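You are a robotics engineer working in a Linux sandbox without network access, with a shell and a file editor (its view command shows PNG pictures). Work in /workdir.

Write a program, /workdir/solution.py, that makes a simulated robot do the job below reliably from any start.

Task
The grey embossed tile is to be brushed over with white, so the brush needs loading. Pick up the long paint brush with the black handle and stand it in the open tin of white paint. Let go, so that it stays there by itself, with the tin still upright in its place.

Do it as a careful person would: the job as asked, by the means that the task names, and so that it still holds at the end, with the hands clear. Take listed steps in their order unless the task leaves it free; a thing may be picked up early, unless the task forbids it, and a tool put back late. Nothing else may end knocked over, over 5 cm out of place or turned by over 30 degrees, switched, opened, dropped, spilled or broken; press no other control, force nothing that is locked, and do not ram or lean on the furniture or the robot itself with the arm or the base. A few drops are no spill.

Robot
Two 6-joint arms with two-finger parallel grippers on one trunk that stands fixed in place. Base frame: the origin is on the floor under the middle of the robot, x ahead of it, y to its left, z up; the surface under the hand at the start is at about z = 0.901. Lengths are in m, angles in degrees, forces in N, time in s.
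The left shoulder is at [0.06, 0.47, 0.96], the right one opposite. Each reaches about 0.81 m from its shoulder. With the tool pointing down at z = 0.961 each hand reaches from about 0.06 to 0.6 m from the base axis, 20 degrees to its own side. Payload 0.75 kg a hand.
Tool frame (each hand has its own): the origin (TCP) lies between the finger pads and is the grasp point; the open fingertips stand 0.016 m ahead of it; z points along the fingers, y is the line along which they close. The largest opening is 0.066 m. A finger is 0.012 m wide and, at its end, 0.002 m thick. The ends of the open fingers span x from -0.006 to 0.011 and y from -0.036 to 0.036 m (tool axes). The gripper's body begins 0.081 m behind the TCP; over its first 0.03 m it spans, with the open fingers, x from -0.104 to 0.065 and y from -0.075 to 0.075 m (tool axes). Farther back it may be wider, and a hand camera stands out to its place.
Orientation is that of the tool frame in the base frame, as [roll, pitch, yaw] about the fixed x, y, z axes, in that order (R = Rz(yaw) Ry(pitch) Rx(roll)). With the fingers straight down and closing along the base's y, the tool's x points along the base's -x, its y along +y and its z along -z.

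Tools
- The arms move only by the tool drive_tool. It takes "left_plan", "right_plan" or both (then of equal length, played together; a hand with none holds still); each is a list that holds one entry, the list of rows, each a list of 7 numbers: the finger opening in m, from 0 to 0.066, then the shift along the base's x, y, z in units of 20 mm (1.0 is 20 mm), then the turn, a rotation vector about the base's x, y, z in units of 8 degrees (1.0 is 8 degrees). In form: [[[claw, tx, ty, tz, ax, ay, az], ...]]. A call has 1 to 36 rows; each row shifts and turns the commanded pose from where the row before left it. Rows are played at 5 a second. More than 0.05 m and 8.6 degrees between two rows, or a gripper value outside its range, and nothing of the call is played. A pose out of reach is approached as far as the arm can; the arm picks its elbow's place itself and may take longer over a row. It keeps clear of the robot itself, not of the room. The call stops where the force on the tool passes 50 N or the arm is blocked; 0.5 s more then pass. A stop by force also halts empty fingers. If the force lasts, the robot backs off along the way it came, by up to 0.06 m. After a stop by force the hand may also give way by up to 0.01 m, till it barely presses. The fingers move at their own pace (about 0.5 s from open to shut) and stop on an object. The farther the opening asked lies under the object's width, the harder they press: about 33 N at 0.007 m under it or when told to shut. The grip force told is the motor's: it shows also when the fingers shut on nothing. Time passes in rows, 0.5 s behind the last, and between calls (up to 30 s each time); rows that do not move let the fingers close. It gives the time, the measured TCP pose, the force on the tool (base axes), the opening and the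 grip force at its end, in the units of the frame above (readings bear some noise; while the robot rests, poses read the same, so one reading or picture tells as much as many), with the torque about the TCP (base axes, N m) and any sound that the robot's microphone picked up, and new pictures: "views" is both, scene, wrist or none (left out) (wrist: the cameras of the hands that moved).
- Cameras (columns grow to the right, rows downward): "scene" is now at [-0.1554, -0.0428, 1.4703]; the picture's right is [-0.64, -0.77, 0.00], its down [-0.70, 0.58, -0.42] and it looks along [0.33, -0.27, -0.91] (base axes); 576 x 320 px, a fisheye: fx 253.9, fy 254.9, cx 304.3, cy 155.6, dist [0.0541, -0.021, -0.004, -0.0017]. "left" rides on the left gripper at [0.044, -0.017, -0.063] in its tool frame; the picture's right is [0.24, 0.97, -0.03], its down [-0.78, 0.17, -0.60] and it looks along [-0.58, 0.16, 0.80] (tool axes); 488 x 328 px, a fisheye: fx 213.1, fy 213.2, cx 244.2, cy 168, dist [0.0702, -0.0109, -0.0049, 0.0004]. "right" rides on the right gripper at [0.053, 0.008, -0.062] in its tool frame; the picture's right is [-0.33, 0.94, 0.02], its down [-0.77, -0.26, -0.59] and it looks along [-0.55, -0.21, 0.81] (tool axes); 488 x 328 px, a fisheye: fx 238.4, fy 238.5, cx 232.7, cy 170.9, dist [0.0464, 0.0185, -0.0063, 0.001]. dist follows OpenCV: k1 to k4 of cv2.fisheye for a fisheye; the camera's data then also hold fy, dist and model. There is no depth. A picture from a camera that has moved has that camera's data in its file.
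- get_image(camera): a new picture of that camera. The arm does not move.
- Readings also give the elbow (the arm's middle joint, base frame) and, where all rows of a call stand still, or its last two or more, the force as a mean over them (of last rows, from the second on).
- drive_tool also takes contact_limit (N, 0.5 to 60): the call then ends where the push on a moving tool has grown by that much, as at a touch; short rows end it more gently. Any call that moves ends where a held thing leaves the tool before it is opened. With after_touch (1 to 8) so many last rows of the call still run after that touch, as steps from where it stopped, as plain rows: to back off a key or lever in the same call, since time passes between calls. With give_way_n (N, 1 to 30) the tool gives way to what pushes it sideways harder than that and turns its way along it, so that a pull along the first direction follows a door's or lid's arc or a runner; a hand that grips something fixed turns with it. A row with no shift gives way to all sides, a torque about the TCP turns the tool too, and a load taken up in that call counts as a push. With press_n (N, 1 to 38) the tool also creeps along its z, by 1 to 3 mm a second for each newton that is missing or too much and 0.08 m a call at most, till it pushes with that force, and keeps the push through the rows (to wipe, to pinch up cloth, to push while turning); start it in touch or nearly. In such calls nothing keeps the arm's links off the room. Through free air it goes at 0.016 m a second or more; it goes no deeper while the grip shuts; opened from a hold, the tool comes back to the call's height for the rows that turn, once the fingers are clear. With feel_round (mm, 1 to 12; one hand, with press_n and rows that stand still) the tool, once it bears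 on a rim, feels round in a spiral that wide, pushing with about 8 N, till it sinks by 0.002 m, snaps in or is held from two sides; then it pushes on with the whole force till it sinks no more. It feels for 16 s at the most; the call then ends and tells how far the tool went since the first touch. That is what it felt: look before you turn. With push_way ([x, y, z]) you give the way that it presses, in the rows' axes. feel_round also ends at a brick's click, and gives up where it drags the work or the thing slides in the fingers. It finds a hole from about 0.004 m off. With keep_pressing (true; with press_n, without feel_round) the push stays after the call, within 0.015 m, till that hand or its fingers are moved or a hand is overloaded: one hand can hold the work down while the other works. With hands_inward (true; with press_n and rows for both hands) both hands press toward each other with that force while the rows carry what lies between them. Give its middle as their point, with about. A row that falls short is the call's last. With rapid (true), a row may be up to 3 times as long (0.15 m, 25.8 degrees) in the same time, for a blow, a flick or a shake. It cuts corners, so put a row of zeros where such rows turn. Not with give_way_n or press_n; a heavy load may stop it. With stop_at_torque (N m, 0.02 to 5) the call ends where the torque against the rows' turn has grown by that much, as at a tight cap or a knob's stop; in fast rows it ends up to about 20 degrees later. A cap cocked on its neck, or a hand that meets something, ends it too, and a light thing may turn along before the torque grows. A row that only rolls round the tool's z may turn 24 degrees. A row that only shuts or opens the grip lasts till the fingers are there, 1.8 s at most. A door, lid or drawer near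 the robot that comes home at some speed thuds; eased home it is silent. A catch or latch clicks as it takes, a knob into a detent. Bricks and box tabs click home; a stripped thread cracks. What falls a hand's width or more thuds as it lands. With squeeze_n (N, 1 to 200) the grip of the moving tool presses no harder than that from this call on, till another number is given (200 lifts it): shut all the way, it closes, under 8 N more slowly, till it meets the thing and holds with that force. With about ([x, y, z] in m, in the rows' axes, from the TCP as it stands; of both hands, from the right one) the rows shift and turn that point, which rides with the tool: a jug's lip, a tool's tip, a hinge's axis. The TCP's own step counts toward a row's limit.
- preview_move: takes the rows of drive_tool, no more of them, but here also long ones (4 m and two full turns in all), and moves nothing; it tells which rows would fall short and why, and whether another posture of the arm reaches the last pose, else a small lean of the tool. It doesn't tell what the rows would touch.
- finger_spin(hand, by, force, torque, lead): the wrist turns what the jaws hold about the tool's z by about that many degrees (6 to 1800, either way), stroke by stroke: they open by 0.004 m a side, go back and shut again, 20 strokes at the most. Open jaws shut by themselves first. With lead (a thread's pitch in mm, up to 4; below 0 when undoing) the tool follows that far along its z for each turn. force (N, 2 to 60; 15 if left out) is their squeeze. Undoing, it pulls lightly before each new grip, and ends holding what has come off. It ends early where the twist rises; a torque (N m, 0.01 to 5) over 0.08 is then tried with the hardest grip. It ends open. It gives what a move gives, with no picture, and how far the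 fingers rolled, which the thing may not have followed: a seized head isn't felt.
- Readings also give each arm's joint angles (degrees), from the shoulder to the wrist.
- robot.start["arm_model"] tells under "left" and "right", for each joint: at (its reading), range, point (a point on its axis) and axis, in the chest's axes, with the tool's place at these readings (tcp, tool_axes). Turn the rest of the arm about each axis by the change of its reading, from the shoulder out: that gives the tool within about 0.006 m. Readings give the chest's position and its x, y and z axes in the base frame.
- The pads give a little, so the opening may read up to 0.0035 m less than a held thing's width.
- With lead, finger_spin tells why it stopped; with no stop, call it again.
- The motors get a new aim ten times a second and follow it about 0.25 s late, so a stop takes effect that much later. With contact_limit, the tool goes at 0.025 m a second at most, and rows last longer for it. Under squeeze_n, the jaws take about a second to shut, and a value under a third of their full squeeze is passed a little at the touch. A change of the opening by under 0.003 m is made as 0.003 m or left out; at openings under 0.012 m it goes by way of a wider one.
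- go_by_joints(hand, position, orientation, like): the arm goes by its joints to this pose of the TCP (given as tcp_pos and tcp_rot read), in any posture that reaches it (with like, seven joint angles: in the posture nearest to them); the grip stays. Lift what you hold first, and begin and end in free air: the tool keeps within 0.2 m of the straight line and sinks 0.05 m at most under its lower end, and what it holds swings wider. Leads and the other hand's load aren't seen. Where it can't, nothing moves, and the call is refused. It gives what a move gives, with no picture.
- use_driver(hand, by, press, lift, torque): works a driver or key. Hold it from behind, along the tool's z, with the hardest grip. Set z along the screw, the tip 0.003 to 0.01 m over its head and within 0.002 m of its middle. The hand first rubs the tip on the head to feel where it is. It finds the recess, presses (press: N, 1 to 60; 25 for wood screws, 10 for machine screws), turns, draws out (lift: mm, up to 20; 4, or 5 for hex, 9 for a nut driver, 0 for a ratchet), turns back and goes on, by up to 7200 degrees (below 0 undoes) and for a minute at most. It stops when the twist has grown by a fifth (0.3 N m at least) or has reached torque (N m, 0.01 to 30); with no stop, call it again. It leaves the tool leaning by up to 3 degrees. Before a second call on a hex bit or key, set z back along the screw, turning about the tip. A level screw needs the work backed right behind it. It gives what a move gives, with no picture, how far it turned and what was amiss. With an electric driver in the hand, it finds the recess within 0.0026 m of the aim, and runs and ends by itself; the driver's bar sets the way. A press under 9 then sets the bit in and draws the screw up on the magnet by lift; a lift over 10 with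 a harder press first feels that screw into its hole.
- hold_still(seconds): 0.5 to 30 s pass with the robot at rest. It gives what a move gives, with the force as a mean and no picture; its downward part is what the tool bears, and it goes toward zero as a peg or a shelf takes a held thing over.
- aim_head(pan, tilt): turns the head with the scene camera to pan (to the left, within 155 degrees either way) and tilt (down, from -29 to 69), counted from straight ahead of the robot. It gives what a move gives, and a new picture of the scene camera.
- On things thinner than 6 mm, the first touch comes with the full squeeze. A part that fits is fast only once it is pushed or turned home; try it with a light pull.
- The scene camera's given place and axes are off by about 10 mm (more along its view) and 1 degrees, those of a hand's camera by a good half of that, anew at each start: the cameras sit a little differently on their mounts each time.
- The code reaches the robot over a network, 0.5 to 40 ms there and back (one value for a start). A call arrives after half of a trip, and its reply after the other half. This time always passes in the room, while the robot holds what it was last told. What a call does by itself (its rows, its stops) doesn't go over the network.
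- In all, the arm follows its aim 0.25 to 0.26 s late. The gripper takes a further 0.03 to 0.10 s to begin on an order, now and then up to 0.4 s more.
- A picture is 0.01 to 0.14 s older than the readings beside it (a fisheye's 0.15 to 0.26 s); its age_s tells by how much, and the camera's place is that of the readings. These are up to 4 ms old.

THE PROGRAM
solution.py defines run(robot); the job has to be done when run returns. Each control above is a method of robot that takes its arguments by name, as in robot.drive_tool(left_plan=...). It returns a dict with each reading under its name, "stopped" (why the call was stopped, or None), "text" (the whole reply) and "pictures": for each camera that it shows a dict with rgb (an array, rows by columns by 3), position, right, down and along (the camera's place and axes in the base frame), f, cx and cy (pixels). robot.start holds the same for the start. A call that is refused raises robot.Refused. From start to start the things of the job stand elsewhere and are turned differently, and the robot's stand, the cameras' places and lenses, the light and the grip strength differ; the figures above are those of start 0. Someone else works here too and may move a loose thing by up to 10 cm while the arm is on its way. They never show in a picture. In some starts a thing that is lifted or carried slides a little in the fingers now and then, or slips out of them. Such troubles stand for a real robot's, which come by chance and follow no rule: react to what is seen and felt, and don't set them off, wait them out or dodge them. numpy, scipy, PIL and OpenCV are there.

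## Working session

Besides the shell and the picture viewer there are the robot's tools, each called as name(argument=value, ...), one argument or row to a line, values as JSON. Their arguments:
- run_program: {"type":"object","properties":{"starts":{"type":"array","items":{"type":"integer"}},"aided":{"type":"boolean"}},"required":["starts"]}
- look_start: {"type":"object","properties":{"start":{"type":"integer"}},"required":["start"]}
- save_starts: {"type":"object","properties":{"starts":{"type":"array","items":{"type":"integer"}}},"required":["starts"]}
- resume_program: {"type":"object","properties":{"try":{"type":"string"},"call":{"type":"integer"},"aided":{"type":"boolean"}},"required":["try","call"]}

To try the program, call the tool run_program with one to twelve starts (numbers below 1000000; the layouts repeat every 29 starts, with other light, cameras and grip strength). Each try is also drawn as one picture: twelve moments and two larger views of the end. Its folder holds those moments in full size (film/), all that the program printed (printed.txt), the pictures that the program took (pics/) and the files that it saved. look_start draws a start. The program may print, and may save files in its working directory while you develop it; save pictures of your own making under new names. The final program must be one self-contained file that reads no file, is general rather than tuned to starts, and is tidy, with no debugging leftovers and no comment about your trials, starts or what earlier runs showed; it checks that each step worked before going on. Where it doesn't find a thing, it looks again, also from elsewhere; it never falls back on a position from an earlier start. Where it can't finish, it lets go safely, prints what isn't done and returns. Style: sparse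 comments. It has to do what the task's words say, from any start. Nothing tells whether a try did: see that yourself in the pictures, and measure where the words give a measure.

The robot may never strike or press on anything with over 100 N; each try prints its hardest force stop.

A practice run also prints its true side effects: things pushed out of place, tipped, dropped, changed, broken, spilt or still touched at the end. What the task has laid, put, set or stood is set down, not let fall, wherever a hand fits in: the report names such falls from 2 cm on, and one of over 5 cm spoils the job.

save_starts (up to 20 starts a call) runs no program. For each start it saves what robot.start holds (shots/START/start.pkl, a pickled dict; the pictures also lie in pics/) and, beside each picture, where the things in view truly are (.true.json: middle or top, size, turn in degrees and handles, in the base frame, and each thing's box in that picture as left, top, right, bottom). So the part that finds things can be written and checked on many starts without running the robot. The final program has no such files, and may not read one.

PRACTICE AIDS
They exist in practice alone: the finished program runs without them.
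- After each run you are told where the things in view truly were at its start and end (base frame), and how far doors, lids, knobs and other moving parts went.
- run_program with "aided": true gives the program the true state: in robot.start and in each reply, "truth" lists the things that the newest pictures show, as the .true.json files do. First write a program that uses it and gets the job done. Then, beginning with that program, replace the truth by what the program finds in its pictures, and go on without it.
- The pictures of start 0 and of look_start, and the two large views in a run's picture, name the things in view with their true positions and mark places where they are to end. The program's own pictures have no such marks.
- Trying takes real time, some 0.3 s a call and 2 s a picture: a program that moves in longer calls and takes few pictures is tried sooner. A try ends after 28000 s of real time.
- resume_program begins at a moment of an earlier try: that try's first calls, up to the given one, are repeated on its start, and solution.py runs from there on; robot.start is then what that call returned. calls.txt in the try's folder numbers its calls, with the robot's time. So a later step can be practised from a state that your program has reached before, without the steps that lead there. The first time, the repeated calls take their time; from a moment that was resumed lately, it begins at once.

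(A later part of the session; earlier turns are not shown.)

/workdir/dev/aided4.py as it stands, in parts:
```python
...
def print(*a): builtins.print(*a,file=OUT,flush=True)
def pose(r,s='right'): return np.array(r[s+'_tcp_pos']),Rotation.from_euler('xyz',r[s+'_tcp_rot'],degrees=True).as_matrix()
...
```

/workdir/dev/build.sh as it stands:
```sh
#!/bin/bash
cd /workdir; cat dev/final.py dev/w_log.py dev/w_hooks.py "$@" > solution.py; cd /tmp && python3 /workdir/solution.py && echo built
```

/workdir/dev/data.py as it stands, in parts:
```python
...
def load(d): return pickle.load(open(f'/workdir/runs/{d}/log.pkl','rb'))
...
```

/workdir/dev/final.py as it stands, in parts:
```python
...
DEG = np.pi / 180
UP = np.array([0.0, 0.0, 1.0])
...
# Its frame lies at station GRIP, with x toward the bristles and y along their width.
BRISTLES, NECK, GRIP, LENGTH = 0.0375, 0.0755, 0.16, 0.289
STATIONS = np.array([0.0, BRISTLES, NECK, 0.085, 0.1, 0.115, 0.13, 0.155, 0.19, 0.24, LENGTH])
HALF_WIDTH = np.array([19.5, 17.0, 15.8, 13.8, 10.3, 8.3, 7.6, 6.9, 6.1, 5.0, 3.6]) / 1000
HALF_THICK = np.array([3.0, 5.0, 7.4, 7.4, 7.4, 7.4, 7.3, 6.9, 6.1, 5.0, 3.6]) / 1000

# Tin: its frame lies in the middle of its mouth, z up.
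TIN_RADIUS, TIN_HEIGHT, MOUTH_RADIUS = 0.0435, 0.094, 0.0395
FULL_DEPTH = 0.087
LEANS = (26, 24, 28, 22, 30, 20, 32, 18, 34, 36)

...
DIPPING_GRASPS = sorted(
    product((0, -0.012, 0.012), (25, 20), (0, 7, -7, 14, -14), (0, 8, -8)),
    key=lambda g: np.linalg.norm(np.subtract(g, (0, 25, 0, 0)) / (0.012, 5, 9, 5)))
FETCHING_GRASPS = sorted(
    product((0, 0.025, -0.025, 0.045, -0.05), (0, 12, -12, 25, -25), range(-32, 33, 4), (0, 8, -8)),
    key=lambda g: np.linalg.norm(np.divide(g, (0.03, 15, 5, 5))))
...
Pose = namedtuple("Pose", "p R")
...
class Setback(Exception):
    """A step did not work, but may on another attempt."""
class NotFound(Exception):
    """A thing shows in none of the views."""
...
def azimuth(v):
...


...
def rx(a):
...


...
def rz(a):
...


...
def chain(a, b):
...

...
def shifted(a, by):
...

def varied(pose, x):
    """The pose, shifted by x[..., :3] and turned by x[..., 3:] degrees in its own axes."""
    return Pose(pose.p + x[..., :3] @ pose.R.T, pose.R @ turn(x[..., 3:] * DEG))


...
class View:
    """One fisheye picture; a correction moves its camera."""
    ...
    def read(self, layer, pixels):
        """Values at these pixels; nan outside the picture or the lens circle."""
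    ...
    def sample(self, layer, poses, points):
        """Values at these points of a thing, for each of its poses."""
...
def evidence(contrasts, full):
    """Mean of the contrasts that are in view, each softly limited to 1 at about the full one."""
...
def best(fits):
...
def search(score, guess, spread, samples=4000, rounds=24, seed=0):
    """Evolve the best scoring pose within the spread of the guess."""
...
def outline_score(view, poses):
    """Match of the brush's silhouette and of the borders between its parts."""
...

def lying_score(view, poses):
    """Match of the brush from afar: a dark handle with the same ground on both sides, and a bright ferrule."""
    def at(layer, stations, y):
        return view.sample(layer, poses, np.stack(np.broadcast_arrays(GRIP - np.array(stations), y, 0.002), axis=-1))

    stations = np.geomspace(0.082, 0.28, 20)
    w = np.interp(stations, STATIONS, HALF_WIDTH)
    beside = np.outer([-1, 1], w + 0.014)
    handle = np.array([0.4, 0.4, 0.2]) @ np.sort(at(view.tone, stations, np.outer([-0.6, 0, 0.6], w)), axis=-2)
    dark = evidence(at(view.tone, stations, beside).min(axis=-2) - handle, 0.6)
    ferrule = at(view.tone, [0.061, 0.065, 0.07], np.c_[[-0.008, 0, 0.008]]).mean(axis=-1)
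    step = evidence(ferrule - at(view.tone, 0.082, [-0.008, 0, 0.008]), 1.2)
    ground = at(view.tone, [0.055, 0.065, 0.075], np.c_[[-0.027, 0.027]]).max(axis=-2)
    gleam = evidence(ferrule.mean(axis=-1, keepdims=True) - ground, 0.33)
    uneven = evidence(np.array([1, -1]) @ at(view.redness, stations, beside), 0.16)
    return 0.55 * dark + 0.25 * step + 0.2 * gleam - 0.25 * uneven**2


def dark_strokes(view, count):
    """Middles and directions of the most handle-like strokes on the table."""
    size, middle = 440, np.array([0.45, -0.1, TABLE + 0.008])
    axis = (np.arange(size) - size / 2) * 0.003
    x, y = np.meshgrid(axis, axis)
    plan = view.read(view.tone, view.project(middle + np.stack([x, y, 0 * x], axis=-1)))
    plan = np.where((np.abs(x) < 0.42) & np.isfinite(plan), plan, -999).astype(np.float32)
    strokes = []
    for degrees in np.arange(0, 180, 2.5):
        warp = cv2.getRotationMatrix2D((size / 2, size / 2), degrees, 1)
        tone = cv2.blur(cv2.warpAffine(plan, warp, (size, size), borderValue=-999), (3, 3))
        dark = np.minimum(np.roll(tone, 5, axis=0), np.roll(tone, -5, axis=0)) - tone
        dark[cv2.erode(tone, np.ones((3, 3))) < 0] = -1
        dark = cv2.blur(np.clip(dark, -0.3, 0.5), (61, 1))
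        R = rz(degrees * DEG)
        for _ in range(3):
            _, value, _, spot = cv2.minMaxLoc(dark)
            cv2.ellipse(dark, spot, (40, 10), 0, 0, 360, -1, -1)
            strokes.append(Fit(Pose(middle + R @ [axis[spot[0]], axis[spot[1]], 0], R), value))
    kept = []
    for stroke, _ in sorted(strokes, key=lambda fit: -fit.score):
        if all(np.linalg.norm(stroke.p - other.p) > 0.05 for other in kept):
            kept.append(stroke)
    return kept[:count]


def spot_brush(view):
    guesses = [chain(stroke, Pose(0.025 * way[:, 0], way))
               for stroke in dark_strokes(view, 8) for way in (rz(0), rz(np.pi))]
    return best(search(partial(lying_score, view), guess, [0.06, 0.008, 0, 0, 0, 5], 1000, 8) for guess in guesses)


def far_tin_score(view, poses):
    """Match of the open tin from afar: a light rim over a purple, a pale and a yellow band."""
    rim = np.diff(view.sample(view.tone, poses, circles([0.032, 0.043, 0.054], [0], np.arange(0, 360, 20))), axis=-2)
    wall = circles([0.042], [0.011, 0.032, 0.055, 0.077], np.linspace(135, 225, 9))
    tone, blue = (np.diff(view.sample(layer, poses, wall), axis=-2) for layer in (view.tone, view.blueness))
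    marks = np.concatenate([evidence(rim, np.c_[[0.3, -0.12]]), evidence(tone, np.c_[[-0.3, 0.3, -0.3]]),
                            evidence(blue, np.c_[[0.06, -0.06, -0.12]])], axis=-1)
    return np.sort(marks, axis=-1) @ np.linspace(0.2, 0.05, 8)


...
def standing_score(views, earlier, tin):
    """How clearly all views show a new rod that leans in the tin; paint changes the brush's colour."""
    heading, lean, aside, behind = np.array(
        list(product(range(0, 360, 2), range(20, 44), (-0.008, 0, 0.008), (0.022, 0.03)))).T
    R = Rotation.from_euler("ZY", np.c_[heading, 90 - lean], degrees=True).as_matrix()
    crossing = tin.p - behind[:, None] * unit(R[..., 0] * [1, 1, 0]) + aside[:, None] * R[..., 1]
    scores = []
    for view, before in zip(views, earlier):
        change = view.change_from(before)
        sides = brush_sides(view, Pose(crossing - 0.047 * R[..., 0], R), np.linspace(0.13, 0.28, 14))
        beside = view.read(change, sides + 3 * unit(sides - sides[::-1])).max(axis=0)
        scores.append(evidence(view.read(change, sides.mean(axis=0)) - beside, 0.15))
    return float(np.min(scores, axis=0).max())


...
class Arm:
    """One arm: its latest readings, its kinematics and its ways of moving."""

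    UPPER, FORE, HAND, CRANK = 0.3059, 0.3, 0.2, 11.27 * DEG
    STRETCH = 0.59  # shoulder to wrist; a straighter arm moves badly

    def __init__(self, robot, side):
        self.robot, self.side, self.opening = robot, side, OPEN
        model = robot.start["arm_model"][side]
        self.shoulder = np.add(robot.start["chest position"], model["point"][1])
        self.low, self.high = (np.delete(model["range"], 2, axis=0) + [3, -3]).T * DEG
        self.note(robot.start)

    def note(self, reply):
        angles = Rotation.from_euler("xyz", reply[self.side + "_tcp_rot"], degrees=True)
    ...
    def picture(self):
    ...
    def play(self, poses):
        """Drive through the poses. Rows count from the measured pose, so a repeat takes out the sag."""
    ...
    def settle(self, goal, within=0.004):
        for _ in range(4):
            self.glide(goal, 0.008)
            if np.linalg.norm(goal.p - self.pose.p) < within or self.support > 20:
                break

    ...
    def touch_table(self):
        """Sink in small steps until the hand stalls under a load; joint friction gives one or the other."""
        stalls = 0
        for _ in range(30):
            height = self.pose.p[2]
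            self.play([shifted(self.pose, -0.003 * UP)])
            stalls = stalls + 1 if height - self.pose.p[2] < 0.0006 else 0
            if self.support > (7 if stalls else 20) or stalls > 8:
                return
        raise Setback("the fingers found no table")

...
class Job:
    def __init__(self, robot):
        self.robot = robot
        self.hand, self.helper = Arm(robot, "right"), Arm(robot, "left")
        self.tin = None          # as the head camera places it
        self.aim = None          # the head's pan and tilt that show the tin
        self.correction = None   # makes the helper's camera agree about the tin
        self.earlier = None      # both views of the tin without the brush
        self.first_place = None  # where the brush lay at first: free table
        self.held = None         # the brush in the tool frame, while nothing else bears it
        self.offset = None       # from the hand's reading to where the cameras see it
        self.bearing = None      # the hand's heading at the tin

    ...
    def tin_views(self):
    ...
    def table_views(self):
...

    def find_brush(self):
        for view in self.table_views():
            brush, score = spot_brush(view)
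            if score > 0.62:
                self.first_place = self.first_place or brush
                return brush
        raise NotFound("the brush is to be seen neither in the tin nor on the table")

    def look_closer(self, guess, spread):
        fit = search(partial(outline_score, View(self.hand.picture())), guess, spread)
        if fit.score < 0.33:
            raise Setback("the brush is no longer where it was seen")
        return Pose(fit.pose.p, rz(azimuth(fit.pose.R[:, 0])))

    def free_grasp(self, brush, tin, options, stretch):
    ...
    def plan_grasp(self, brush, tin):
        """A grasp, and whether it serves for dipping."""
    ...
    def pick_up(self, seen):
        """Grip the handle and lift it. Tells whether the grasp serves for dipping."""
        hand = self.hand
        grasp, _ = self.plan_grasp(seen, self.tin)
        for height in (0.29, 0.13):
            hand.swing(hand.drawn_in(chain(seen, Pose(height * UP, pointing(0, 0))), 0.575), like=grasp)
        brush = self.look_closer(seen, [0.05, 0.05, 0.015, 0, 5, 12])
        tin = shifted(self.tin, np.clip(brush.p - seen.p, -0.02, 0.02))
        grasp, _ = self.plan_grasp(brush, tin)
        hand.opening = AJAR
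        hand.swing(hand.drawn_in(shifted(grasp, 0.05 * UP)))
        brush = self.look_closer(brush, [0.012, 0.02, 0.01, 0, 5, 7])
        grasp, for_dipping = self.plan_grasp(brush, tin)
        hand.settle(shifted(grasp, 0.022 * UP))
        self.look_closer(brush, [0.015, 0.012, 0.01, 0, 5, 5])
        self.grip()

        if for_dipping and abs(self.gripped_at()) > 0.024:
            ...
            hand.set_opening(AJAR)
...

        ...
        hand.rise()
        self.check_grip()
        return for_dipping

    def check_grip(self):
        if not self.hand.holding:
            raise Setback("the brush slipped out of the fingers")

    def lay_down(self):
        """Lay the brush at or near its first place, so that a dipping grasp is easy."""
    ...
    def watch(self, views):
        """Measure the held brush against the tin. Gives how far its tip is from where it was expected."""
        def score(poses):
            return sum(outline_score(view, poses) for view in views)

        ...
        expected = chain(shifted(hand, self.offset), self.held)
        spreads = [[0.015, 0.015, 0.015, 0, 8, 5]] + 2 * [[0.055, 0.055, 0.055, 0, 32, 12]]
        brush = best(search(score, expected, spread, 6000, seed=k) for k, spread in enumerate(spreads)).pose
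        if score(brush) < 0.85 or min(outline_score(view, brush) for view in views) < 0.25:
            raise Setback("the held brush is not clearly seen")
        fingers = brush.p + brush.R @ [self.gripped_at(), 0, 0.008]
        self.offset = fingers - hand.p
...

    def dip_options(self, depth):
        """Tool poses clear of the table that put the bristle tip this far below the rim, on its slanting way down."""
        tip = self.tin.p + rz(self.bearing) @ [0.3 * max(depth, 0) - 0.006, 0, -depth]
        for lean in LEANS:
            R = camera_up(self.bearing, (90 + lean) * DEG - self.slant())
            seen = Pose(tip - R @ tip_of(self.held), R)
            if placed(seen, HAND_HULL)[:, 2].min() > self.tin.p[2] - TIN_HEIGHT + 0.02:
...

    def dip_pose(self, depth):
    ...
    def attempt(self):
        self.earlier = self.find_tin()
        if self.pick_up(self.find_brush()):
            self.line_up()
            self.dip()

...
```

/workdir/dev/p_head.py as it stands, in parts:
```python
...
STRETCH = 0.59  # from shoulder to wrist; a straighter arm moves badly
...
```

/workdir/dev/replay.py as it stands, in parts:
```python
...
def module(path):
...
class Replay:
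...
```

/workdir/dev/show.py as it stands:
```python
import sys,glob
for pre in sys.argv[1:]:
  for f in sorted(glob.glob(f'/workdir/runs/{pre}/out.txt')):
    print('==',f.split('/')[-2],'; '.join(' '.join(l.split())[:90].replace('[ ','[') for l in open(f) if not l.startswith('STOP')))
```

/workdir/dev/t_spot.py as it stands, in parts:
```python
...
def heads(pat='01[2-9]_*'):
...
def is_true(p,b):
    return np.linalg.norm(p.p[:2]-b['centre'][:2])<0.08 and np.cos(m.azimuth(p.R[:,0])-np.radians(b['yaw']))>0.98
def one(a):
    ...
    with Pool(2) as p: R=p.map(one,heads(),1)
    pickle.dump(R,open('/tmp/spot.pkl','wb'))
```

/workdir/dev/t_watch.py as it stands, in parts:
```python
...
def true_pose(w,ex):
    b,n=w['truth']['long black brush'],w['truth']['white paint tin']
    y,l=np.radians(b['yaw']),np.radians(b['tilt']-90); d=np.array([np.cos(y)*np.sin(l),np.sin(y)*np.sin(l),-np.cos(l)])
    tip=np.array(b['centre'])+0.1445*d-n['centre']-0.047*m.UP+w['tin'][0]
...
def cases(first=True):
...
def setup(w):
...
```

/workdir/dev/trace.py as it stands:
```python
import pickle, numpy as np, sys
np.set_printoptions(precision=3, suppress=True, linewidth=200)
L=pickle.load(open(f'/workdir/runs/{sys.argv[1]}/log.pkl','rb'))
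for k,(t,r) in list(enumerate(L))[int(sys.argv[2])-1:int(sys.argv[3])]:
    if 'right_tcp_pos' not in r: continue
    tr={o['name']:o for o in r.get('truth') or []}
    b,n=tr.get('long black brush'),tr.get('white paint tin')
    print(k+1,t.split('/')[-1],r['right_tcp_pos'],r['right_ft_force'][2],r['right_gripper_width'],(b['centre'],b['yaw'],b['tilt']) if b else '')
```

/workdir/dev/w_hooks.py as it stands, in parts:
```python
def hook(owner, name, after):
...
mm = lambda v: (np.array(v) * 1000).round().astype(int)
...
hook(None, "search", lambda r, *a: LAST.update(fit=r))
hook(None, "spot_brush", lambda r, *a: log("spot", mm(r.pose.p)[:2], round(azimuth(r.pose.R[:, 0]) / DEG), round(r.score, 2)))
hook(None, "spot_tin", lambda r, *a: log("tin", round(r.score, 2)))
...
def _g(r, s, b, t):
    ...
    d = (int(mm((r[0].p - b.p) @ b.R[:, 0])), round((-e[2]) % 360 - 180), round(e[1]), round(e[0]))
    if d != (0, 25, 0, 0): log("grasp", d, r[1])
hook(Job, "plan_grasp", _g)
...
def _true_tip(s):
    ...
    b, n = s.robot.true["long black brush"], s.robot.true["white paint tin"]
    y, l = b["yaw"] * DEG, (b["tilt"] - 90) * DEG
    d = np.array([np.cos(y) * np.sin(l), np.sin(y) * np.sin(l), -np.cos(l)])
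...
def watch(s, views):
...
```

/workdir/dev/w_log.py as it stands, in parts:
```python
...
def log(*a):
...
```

```bash
cd /workdir && python3 - <<'E'
import pickle,numpy as np
R=pickle.load(open('/tmp/spot.pkl','rb'))
d=[(round(r[r[:,0]==1][:,3].max()-r[r[:,0]==-1][:,3].max(initial=0),2),n) for n,r in R if (r[:,0]==1).any()]
print(sorted(d)[:8])
s=open('dev/final.py').read()
def rep(a,b):
    global s
    assert s.count(a)==1,a
    s=s.replace(a,b)
rep("0.0375, 0.0755, 0.16, 0.289","0.0375, 0.0755, 0.17, 0.289")
rep("LEANS = (26, 24, 28, 22, 30, 20, 32, 18, 34, 36)","LEANS = (32, 30, 34, 28, 26, 36, 24, 22, 20, 18)  # best first: just short of resting on the rim")
rep('''    product((0, -0.012, 0.012), (25, 20), (0, 7, -7, 14, -14), (0, 8, -8)),
    key=lambda g: np.linalg.norm(np.subtract(g, (0, 25, 0, 0)) / (0.012, 5, 9, 5)))''','''    product((0, -0.012, 0.012, 0.02), (30, 25, 20), (0, 7, -7, 14, -14), (0, 8, -8)),
    key=lambda g: np.linalg.norm(np.subtract(g, (0, 30, 0, 0)) / (0.012, 7, 9, 5)))''')
rep("(0, 0.025, -0.025, 0.045, -0.05)","(0, 0.03, -0.02, 0.055, -0.04)")
rep('''def spot_brush(view):
    guesses = [chain(stroke, Pose(0.025 * way[:, 0], way))
               for stroke in dark_strokes(view, 8) for way in (rz(0), rz(np.pi))]
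    return best(search(partial(lying_score, view), guess, [0.06, 0.008, 0, 0, 0, 5], 1000, 8) for guess in guesses)
''','''def spot_brush(view, lost_at):
    """The brush on the table, or None. Where it was lost, its shape is enough: it may lie on its dull edge."""
    guesses = [chain(stroke, Pose(0.015 * way[:, 0], way))
               for stroke in dark_strokes(view, 12) for way in (rz(0), rz(np.pi))]
    nearby = [guess for guess in guesses if lost_at and np.linalg.norm(guess.p - lost_at.p) < 0.16]
    for score, places in ((lying_score, guesses), (outline_score, nearby)):
        fits = [search(partial(score, view), place, [0.06, 0.008, 0, 0, 0, 5], 1000, 8) for place in places]
        if fits and best(fits).score > 0.62:
            return best(fits).pose
    return None
''')
rep("range(20, 44)","range(26, 52)")
rep("crossing - 0.047 * R[..., 0]","crossing - (GRIP - 0.11) * R[..., 0]")
rep('''            if self.support > (7 if stalls else 20) or stalls > 8:
                return
''','''            if self.support > (16, 9.5, 7)[min(stalls, 2)] or stalls > 8:
                if self.support > 14:
                    self.play([shifted(self.pose, (self.support - 10) / self.STIFFNESS * UP)])
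                return
''')
rep('''    STRETCH = 0.59  # shoulder to wrist; a straighter arm moves badly
''','''    STRETCH = 0.59  # shoulder to wrist; a straighter arm moves badly
    STIFFNESS = 4000
''')
rep('''            brush, score = spot_brush(view)
            if score > 0.62:
                self.first_place = self.first_place or brush
                return brush
''','''            brush = spot_brush(view, self.last_place)
            if brush:
                self.first_place, self.last_place = self.first_place or brush, brush
                return brush
''')
rep('''        self.held = None         # the brush''','''        self.last_place = None
        self.held = None         # the brush''')
rep('''        spreads = [[0.015, 0.015, 0.015, 0, 8, 5]] + 2 * [[0.055, 0.055, 0.055, 0, 32, 12]]
        brush = best(search(score, expected, spread, 6000, seed=k) for k, spread in enumerate(spreads)).pose
''','''        spreads = [[0.015, 0.015, 0.015, 0, 8, 5]] + 2 * [[0.03, 0.08, 0.04, 0, 7, 8], [0.035, 0.08, 0.045, 0, 32, 12]]
        rough = best(search(score, expected, spread, 6000, seed=k) for k, spread in enumerate(spreads))
        brush = best([rough, search(score, rough.pose, [0.015, 0.008, 0.008, 0, 3, 3])]).pose
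''')
rep('''        tip = self.tin.p + rz(self.bearing) @ [0.3 * max(depth, 0) - 0.006, 0, -depth]
        for lean in LEANS:
''','''        for lean in LEANS:
            tip = self.tin.p + rz(self.bearing) @ [max(depth, 0) * np.tan(lean * DEG) / 2, 0, -depth]
''')
rep('''        for _ in range(4):
            hand.settle(self.dip_pose(-0.028))
            if self.watch(self.tin_views()) < 0.01:
''','''        hand.settle(self.dip_pose(-0.055))
        self.watch(self.tin_views())
        for _ in range(4):
            hand.settle(self.dip_pose(-0.025))
            if self.watch(self.tin_views()) < 0.01:
''')
open('dev/final.py','w').write(s)
h=open('dev/w_hooks.py').read()
h=h.replace('''hook(None, "spot_brush", lambda r, *a: log("spot", mm(r.pose.p)[:2], round(azimuth(r.pose.R[:, 0]) / DEG), round(r.score, 2)))''','''hook(None, "spot_brush", lambda r, v, _: log("spot", *((mm(r.p)[:2], round(azimuth(r.R[:, 0]) / DEG), round(float(lying_score(v, r)), 2)) if r else ["none"])))''').replace("(0, 25, 0, 0)","(0, 30, 0, 0)")
open('dev/w_hooks.py','w').write(h)
E
cat > /tmp/g.py <<'E'
import sys,json; sys.path.insert(0,'/workdir/dev')
from replay import *
m=module('/workdir/dev/final.py')
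for s in range(29):
    st=pickle.load(open(f'/workdir/shots/{s}/start.pkl','rb')); t={}
    for c in ('scene','right','left'):
        t.update({o['name']:o for o in json.load(open(f'/workdir/shots/{s}/pics/000_{c}.true.json'))['things']})
    if 'long black brush' not in t or 'white paint tin' not in t: print(s,'n/a'); continue
    j=m.Job(Replay([],st,0)); b=t['long black brush']; R=m.rz(np.radians(b['yaw']))
    B=m.Pose(b['centre']-(m.GRIP-0.1445)*R[:,0],R); T=m.Pose(t['white paint tin']['centre']+0.047*m.UP,np.eye(3))
    g,ok=j.plan_grasp(B,T)
    e=m.Rotation.from_matrix(B.R.T@g.R).as_euler("ZXY",degrees=True)
    d=(round(1000*(g.p-B.p)@R[:,0]),round((-e[2])%360-180),round(e[1]),round(e[0]))
    if d!=(0,30,0,0): print(s,b['yaw'],d,ok)
E
python3 /tmp/g.py; dev/build.sh
```

```text
[(np.float64(0.16), '014_71#4'), (np.float64(0.17), '012_74#3'), (np.float64(0.18), '012_66#3'), (np.float64(0.18), '012_68#4'), (np.float64(0.18), '014_73#3'), (np.float64(0.19), '013_39#3'), (np.float64(0.21), '014_62#3'), (np.float64(0.22), '005_16')]
8 -106.0 (12, 20, 7, 0) True
10 134.0 (0, 30, -7, 0) True
26 -92.0 (30, -12, 4, 0) False
built
```

resume_program(
  try="014_start59",
  call=93,
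  aided=true,
)

```text
start 59: the program ran to its end; ended at 181 s after 16 calls; force stops 1, the hardest at 58 N; side effects: brush was dropped, not set down; picture: runs/015_start59/film.png
truly, at the start (base frame, m): long black brush middle [0.345, -0.261, 0.916], turned 106.0 degrees; white paint tin middle [0.571, -0.104, 0.955], turned -97.0 degrees; two-tier stand middle [1.229, -0.385, 1.058], turned 158.0 degrees; pillar candle middle [0.686, 0.512, 0.964], turned -52.0 degrees
truly, at the end (base frame, m): long black brush middle [0.28, -0.438, 0.921], turned 98.0 degrees; white paint tin middle [0.571, -0.104, 0.955], turned -97.0 degrees; two-tier stand middle [1.229, -0.385, 1.058], turned 158.0 degrees
Not done: the brush has not been stood in the tin, because the brush is to be seen neither in the tin nor on the table.
```

```bash
cd /workdir && cat > dev/t_spot2.py <<'E'
from t_spot import *
def one(a):
    name,pic,b=a; v=m.View(pic); rows=[]
    for i,stroke in enumerate(m.dark_strokes(v,12)):
        for way in (m.rz(0),m.rz(np.pi)):
            g=m.chain(stroke,P(0.015*way[:,0],way@m.rx(np.pi/2)))
            f=m.search(partial(m.outline_score,v),g,[0.06,0,0.008,0,5,0],1000,8)
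            rev=is_true(P(f.pose.p,f.pose.R@m.rz(np.pi)),b)
            rows.append((1 if is_true(f.pose,b) else -1 if rev else 0,i,f.score,*f.pose.p[:2],m.azimuth(f.pose.R[:,0])/m.DEG))
    return name,np.array(rows)
if __name__=='__main__':
    with Pool(2) as p: R=p.map(one,heads('01[2-4]_*'),1)
    pickle.dump(R,open('/tmp/spot2.pkl','wb'))
    np.set_printoptions(precision=2)
    print('true',np.sort([r[r[:,0]==1][:,2].max(initial=0) for n,r in R]))
    F=sorted([(round(x[2],2),n,x[3:].round(2).tolist()) for n,r in R for x in r if x[0]!=1 and x[3]>0.24],reverse=True)
    for f in F[:22]: print(*f)
E
cd dev; OMP_NUM_THREADS=1 python3 t_spot2.py
```

```text
true [0.   0.   0.65 0.65 0.7  0.7  0.7  0.7  0.71 0.71 0.73 0.73 0.73 0.73 0.74 0.74 0.75 0.76 0.76 0.76 0.76 0.76 0.76 0.77 0.77 0.77 0.77 0.77 0.77 0.78 0.79 0.8  0.8  0.8  0.81 0.82 0.82 0.83 0.83
 0.83 0.83 0.83 0.84 0.84 0.86 0.86]
0.84 014_59#98 [0.32, -0.52, 95.69]
0.81 014_59#99 [0.31, -0.52, 95.97]
0.79 014_67#3 [0.66, -0.24, 55.15]
0.79 014_67#3 [0.66, -0.24, 55.14]
0.78 014_67#29 [0.66, -0.24, 54.52]
0.78 014_59#99 [0.31, -0.52, 95.0]
0.78 014_59#98 [0.32, -0.53, 95.0]
0.75 014_67#3 [0.81, 0.04, 3.28]
0.75 014_67#29 [0.82, 0.04, 3.28]
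0.75 013_39#3 [0.61, -0.19, 60.8]
0.75 013_39#3 [0.61, -0.19, 60.79]
0.75 012_68#4 [0.6, -0.22, 60.65]
0.75 005_9 [0.64, -0.25, 52.83]
0.75 005_9 [0.64, -0.25, 52.82]
0.74 014_72#3 [0.57, -0.3, 50.94]
0.74 014_72#3 [0.57, -0.3, 50.92]
0.74 014_71#4 [0.64, -0.15, 63.08]
0.74 014_71#4 [0.6, -0.23, 62.98]
0.74 013_39#87 [0.61, -0.19, 60.83]
0.74 013_39#87 [0.61, -0.19, 60.82]
0.74 013_39#62 [0.61, -0.19, 60.71]
0.74 013_39#62 [0.61, -0.19, 60.71]
```

```bash
cd /workdir && sed -i 's/<0.08 and np.cos/<0.11 and np.cos/' dev/t_spot.py && cat > dev/t_spot2.py <<'E'
from t_spot import *
def terms(view,poses):
    def at(layer, stations, y):
        return view.sample(layer, poses, np.stack(np.broadcast_arrays(m.GRIP - np.array(stations), y, 0.002), axis=-1))
    stations = np.geomspace(0.082, 0.28, 20)
    w = np.interp(stations, m.STATIONS, m.HALF_WIDTH)
    beside = np.outer([-1, 1], w + 0.014)
    handle = np.array([0.4, 0.4, 0.2]) @ np.sort(at(view.tone, stations, np.outer([-0.6, 0, 0.6], w)), axis=-2)
    dark = m.evidence(at(view.tone, stations, beside).min(axis=-2) - handle, 0.6)
    uneven = m.evidence(np.array([1, -1]) @ at(view.redness, stations, beside), 0.16)
    return dark,uneven**2
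def one(a):
    name,pic,b=a; v=m.View(pic); rows=[]
    for i,stroke in enumerate(m.dark_strokes(v,12)):
        for way in (m.rz(0),m.rz(np.pi)):
            g=m.chain(stroke,P(0.015*way[:,0],way))
            f=m.search(lambda p:m.outline_score(v,P(p.p,p.R@m.rx(np.pi/2))),g,[0.06,0.008,0,0,0,5],1000,8)
            rev=is_true(P(f.pose.p,f.pose.R@m.rz(np.pi)),b)
            rows.append((1 if is_true(f.pose,b) else -1 if rev else 0,f.score,*terms(v,f.pose),*f.pose.p[:2],m.azimuth(f.pose.R[:,0])/m.DEG))
    return name,np.array(rows)
if __name__=='__main__':
    with Pool(2) as p: R=p.map(one,heads('01[2-4]_*'),1)
    pickle.dump(R,open('/tmp/spot2.pkl','wb'))
E
cd dev; OMP_NUM_THREADS=1 python3 t_spot2.py; python3 - <<'E'
import pickle,numpy as np
np.set_printoptions(precision=2,suppress=True,linewidth=200)
R=pickle.load(open('/tmp/spot2.pkl','rb'))
for w in ([1,0,-.25],[1,0,-.5],[.8,.2,-.3],[.7,.3,-.25],[.6,.4,-.25]):
    T={n:(r[r[:,0]==1][:,1:4]@w).max(initial=0) for n,r in R}
    F=sorted([(round(float(x[1:4]@w),2),n,x[4:].round(2).tolist()) for n,r in R for x in r if x[0]==0],reverse=True)
    print(w,'true',np.sort(list(T.values()))[:6],'edge',np.array([v for n,v in T.items() if '59#9' in n or '59#10' in n]),'false',F[:5])
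E
```

```text
[1, 0, -0.25] true [0.56 0.64 0.66 0.68 0.69 0.69] edge [0.76 0.77 0.76 0.77 0.76] false [(0.74, '014_67#3', [0.81, 0.04, 3.25]), (0.74, '014_67#29', [0.82, 0.04, 3.27]), (0.66, '014_67#3', [0.66, -0.24, 55.16]), (0.66, '014_67#3', [0.66, -0.24, 55.16]), (0.65, '014_67#29', [0.66, -0.24, 54.56])]
[1, 0, -0.5] true [0.47 0.6  0.62 0.63 0.65 0.67] edge [0.69 0.7  0.71 0.71 0.69] false [(0.73, '014_67#3', [0.81, 0.04, 3.25]), (0.73, '014_67#29', [0.82, 0.04, 3.27]), (0.65, '005_16', [0.56, -0.45, -32.04]), (0.62, '005_4', [0.63, -0.22, 15.37]), (0.62, '005_17', [0.75, -0.04, 178.59])]
[0.8, 0.2, -0.3] true [0.55 0.65 0.66 0.66 0.67 0.67] edge [0.72 0.73 0.71 0.74 0.71] false [(0.73, '014_67#3', [0.81, 0.04, 3.25]), (0.73, '014_67#29', [0.82, 0.04, 3.27]), (0.67, '005_17', [0.75, -0.04, 178.59]), (0.67, '005_16', [0.56, -0.45, -32.04]), (0.66, '014_67#3', [0.66, -0.24, 55.16])]
[0.7, 0.3, -0.25] true [0.56 0.66 0.66 0.67 0.67 0.69] edge [0.71 0.74 0.71 0.74 0.71] false [(0.73, '014_67#3', [0.81, 0.04, 3.25]), (0.73, '014_67#29', [0.82, 0.04, 3.27]), (0.7, '014_67#3', [0.66, -0.24, 55.16]), (0.7, '014_67#3', [0.66, -0.24, 55.16]), (0.69, '014_67#29', [0.66, -0.24, 54.56])]
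[0.6, 0.4, -0.25] true [0.57 0.65 0.65 0.67 0.67 0.69] edge [0.7  0.72 0.69 0.73 0.7 ] false [(0.73, '014_67#3', [0.81, 0.04, 3.25]), (0.73, '014_67#29', [0.82, 0.04, 3.27]), (0.71, '014_67#3', [0.66, -0.24, 55.16]), (0.71, '014_67#3', [0.66, -0.24, 55.16]), (0.71, '005_17', [0.75, -0.04, 178.59])]
```

```bash
cd /workdir && python3 dev/trace.py 014_start69 7 14; python3 - <<'E'
s=open('dev/final.py').read()
def rep(a,b):
    global s
    assert s.count(a)==1,a
    s=s.replace(a,b)
old=s[s.index('def lying_score(view, poses):'):s.index('def dark_strokes')]
rep(old,'''def on_brush(stations, y):
    return np.stack(np.broadcast_arrays(GRIP - np.array(stations), y, 0.002), axis=-1)


def unevenness(view, poses):
    """How much the ground differs on the handle's two sides, as it does along the edge of some other thing."""
    return evidence(np.array([1, -1]) @ view.sample(view.redness, poses, on_brush(HANDLE, BESIDE_HANDLE)), 0.16)**2


def lying_score(view, poses):
    """Match of the brush from afar: a dark handle and a bright ferrule."""
    def at(stations, y):
        return view.sample(view.tone, poses, on_brush(stations, y))

    handle = np.array([0.4, 0.4, 0.2]) @ np.sort(at(HANDLE, np.outer([-0.6, 0, 0.6], HANDLE_WIDTH)), axis=-2)
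    dark = evidence(at(HANDLE, BESIDE_HANDLE).min(axis=-2) - handle, 0.6)
    ferrule = at([0.061, 0.065, 0.07], np.c_[[-0.008, 0, 0.008]]).mean(axis=-1)
    step = evidence(ferrule - at(0.082, [-0.008, 0, 0.008]), 1.2)
    ground = at([0.055, 0.065, 0.075], np.c_[[-0.027, 0.027]]).max(axis=-2)
    gleam = evidence(ferrule.mean(axis=-1, keepdims=True) - ground, 0.33)
    return 0.55 * dark + 0.25 * step + 0.2 * gleam - 0.25 * unevenness(view, poses)


def edgewise_score(view, poses):
    """Match of the brush on its narrow side, where the ferrule does not gleam."""
    return outline_score(view, Pose(poses.p, poses.R @ rx(90 * DEG))) - 0.25 * unevenness(view, poses)


''')
old=s[s.index('def spot_brush(view, lost_at):'):s.index('def far_tin_score')]
rep(old,'''def brush_fits(view, score):
    guesses = [chain(stroke, Pose(0.015 * way[:, 0], way))
               for stroke in dark_strokes(view, 10) for way in (rz(0), rz(np.pi))]
    return [search(partial(score, view), guess, [0.06, 0.008, 0, 0, 0, 5], 1000, 8) for guess in guesses]


''')
rep('''7.4, 7.3, 6.9, 6.1, 5.0, 3.6]) / 1000
''','''7.4, 7.3, 6.9, 6.1, 5.0, 3.6]) / 1000
HANDLE = np.geomspace(0.082, 0.28, 20)
HANDLE_WIDTH = np.interp(HANDLE, STATIONS, HALF_WIDTH)
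BESIDE_HANDLE = np.outer([-1, 1], HANDLE_WIDTH + 0.014)
''')
old=s[s.index('    def find_brush(self):'):s.index('    def look_closer')]
rep(old,'''    def find_brush(self):
        views = []
        for view in self.table_views():
            views.append(view)
            brush, score = best(brush_fits(view, lying_score))
            if score > 0.63:
                return brush
        fits = [fit for view in views for fit in brush_fits(view, edgewise_score)
                if fit.score > 0.66 and np.linalg.norm(fit.pose.p - self.hand.shoulder) < 0.7]
        if not fits:
            raise NotFound("the brush is to be seen neither in the tin nor on the table")
        return best(fits).pose

''')
rep('''        self.last_place = None
''','')
rep('''        if self.pick_up(self.find_brush()):
''','''        brush = self.find_brush()
        self.first_place = self.first_place or brush
        if self.pick_up(brush):
''')
rep("fit = search(partial(outline_score, View(self.hand.picture())), guess, spread)","fit = search(partial(outline_score, View(self.hand.picture())), guess, spread, 10000)")
rep("[0.05, 0.05, 0.015, 0, 5, 12]","[0.08, 0.06, 0.02, 0, 5, 12]")
rep("[0.012, 0.02, 0.01, 0, 5, 7]","[0.016, 0.02, 0.012, 0, 5, 7]")
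open('dev/final.py','w').write(s)
h=open('dev/w_hooks.py').read().split('\n')
h=[l if 'spot_brush' not in l else '''hook(None, "brush_fits", lambda r, v, f: log(f.__name__[:4], mm(best(r).pose.p)[:2], round(azimuth(best(r).pose.R[:, 0]) / DEG), round(best(r).score, 2)))''' for l in h]
open('dev/w_hooks.py','w').write('\n'.join(h))
E
dev/build.sh
```

```text
7 pick_up [0.3968, -0.3365, 1.2006] -18.1 0.066 ([0.513, -0.298, 0.906], 79.0, 3)
8 pick_up [0.4898, -0.2975, 1.0414] 7.3 0.066 ([0.513, -0.298, 0.906], 79.0, 3)
10 pick_up [0.5043, -0.3248, 0.9526] -0.1 0.046 ([0.545, -0.241, 0.906], 79.0, 3)
12 pick_up [0.5161, -0.3179, 0.9569] -0.7 0.046 ([0.545, -0.241, 0.906], 79.0, 3)
13 pick_up [0.5213, -0.3155, 0.9452] -3.1 0.046 ([0.545, -0.241, 0.906], 79.0, 3)
built
```

resume_program(
  try="014_start59",
  call=93,
  aided=true,
)

```text
start 59: the program ran to its end; ended at 389 s after 125 calls; force stops 0; side effects: none; picture: runs/016_start59/film.png
truly, at the start (base frame, m): long black brush middle [0.345, -0.261, 0.916], turned 106.0 degrees; white paint tin middle [0.571, -0.104, 0.955], turned -97.0 degrees; two-tier stand middle [1.229, -0.385, 1.058], turned 158.0 degrees; pillar candle middle [0.686, 0.512, 0.964], turned -52.0 degrees
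truly, at the end (base frame, m): long black brush middle [0.534, -0.144, 1.031], turned 51.0 degrees; white paint tin middle [0.569, -0.106, 0.955], turned -96.0 degrees; two-tier stand middle [1.229, -0.385, 1.058], turned 158.0 degrees
Setback: the brush does not stay lined up with the tin.
The brush stands in the tin of white paint.
```

```bash
cd /workdir && python3 dev/show.py '016*' | cut -c1-2500; python3 dev/rel.py '016*'
```

```text
== 016_start59 tin 0.62; side 0.61; lyin [63 -676] 87 0.42; lyin [256 302] -8 0.49; lyin [346 392] 87 0.48; lyin [242 290] -7 0.5; lyin [657 -319] 54 0.44; lyin [303 346] -91 0.4; lyin [514 -383] -123 0.39; edge [303 -513] 96 0.77; edge [323 -524] 96 0.79; edge [315 -520] 96 0.75; edge [309 -513] 96 0.79; edge [305 -513] 96 0.76; edge [312 466] -97 0.67; edge [621 79] -115 0.47; look [79 44 -3] 0.45; look [11 -7 11] 0.48; look [15 -7 -6] 0.48; touch 0.931 13.9; grip 6; tin 0.61; side 0.6; watch 47 slant 41 tip [-42 -32 101] 0.69 0.31 true [-156 -51 47] -12; watch 9 slant 41 tip [4 -1 63] 0.68 0.32 true [-91 -16 18] -11; watch 34 slant 42 tip [14 -19 2] 0.6 0.45 true [-92 -13 -20] -10; watch 30 slant 40 tip [-15 21 40] 0.66 0.28 true [-105 8 2] -10; watch 33 slant 41 tip [13 -22 5] 0.61 0.43 true [-96 -12 -16] -11; watch 34 slant 40 tip [-17 23 45] 0.68 0.29 true [-109 10 6] -11; SETBACK 57 attempt the brush does not stay lined up with the tin; touch 0.935 10.8; laid; stand 0.14 upright 0.61; tin 0.61; side 0.61; lyin [330 -597] 97 0.76; look [63 11 7] 0.65; look [-4 3 2] 0.59; look [-9 -3 0] 0.56; touch 0.93 12.8; grip 6; tin 0.61; side 0.61; watch 49 slant 27 tip [-48 -40 61] 0.74 0.57 true [-181 -30 55] -27; watch 9 slant 27 tip [6 7 52] 0.74 0.56 true [-150 10 47] -31; watch 4 slant 26 tip [-4 0 25] 0.72 0.54 true [-152 5 20]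 -30; dip 52 11 6.7 true [-129 6 -88] -33; stand 0.9 upright 0.58; END 388.8 125
016_59 (-140 3 -55) -32 z35.2 F7 | (-129 6 -88) -33 z0.0 F7 | (-136 4 -88) -36 z0.0 F0 | end (-136 3 -88) -36 w 0.0129 tin 3
```

```bash
cd /workdir && python3 - <<'E'
s=open('dev/final.py').read()
def rep(a,b):
    global s
    assert s.count(a)==1,a
    s=s.replace(a,b)
rep('''def varied(pose, x):''','''def rolled(a, degrees):
    return Pose(a.p, a.R @ rx(degrees * DEG))


def varied(pose, x):''')
rep("outline_score(view, Pose(poses.p, poses.R @ rx(90 * DEG)))","outline_score(view, rolled(poses, 90))")
rep('''def far_tin_score(view, poses):''','''def held_fit(views, expected, roll):
    """The held brush in two views, the poorer of which counts double. It may have swung in the fingers."""
    def score(poses):
        a, b = (outline_score(view, rolled(poses, roll)) for view in views)
        return (a + b + np.minimum(a, b)) / 3

    spreads = [[0.015, 0.015, 0.015, 0, 8, 5]] + 2 * [[0.03, 0.08, 0.04, 0, 7, 8], [0.035, 0.08, 0.045, 0, 32, 12]]
    rough = best(search(score, expected, spread, 6000, seed=k) for k, spread in enumerate(spreads))
    return best([rough, search(score, rough.pose, [0.015, 0.008, 0.008, 0, 3, 3])])


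def far_tin_score(view, poses):''')
old=s[s.index('        def score(poses):\n            return sum(outline_score'):s.index('        fingers = brush.p + brush.R')]
rep(old,'''        self.check_grip()
        hand = self.hand.pose
        expected = chain(shifted(hand, self.offset), self.held)
        fit = held_fit(views, expected, 0)
        brush, score = fit if fit.score > 0.56 else best([fit, held_fit(views, expected, 90)])
        if score < 0.42:
            raise Setback("the held brush is not clearly seen")
''')
open('dev/final.py','w').write(s)
E
cat > dev/t_watch2.py <<'E'
from t_watch import *
import time
def one(a):
    name,w=a; V,ex,tr,score=setup(w)
    if int(name[:3])<15: ex=m.shifted(ex,-0.01*ex.R[:,0])
    c=np.array(w['truth']['long black brush']['centre'])-w['truth']['white paint tin']['centre']-0.047*m.UP+w['tin'][0]
    s=name; t=time.time()
    for roll in (0,90):
        f=m.held_fit(V,ex,roll); s+=' %.2f/%d'%(f.score,1000*np.linalg.norm(f.pose.p+(m.GRIP-0.1445)*f.pose.R[:,0]-c))
    return s
if __name__=='__main__':
    C=cases()+[('016e',w) for w in pickle.load(open('/workdir/runs/016_start59/states.pkl','rb'))[1:6]]
    with Pool(2) as p: print(' | '.join(p.map(one,C,1)))
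E
cd dev; time OMP_NUM_THREADS=1 python3 t_watch2.py
```

```text
011_12 0.49/2 0.43/9 | 011_35 0.60/8 0.45/9 | 011_39 0.64/3 0.50/5 | 011_45 0.62/16 0.54/15 | 011_45 0.67/18 0.54/17 | 012_45 0.66/17 0.52/16 | 012_66 0.68/7 0.54/7 | 012_68 0.65/6 0.47/3 | 012_74 0.65/20 0.53/19 | 013_39 0.63/2 0.46/7 | 014_58 0.69/6 0.50/5 | 014_60 0.58/5 0.50/4 | 014_61 0.61/4 0.47/5 | 014_62 0.60/16 0.45/10 | 014_63 0.62/10 0.43/11 | 014_65 0.55/10 0.51/16 | 014_67 0.66/5 0.60/7 | 014_69 0.57/5 0.51/8 | 014_71 0.51/21 0.49/22 | 014_72 0.65/11 0.45/9 | 014_73 0.61/10 0.54/9 | 016_59 0.46/8 0.52/25 | 016_59 0.63/5 0.54/5 | 016e 0.46/4 0.51/5 | 016e 0.50/5 0.51/2 | 016e 0.43/4 0.51/4 | 016e 0.49/5 0.51/4 | 016e 0.43/4 0.52/2
real	1m52.677s
user	3m41.401s
sys	0m0.255s
```

```bash
cd /workdir && python3 - <<'E'
h=open('dev/w_hooks.py').read().replace('(b["tilt"] - 90) * DEG','abs(b["tilt"] - 90) * DEG')
open('dev/w_hooks.py','w').write(h)
for f in ('dev/rel.py','dev/t_watch.py'):
    s=open(f).read().replace("np.radians(b['tilt']-90)","np.radians(abs(b['tilt']-90))"); open(f,'w').write(s)
E
dev/build.sh
```

```text
built
```

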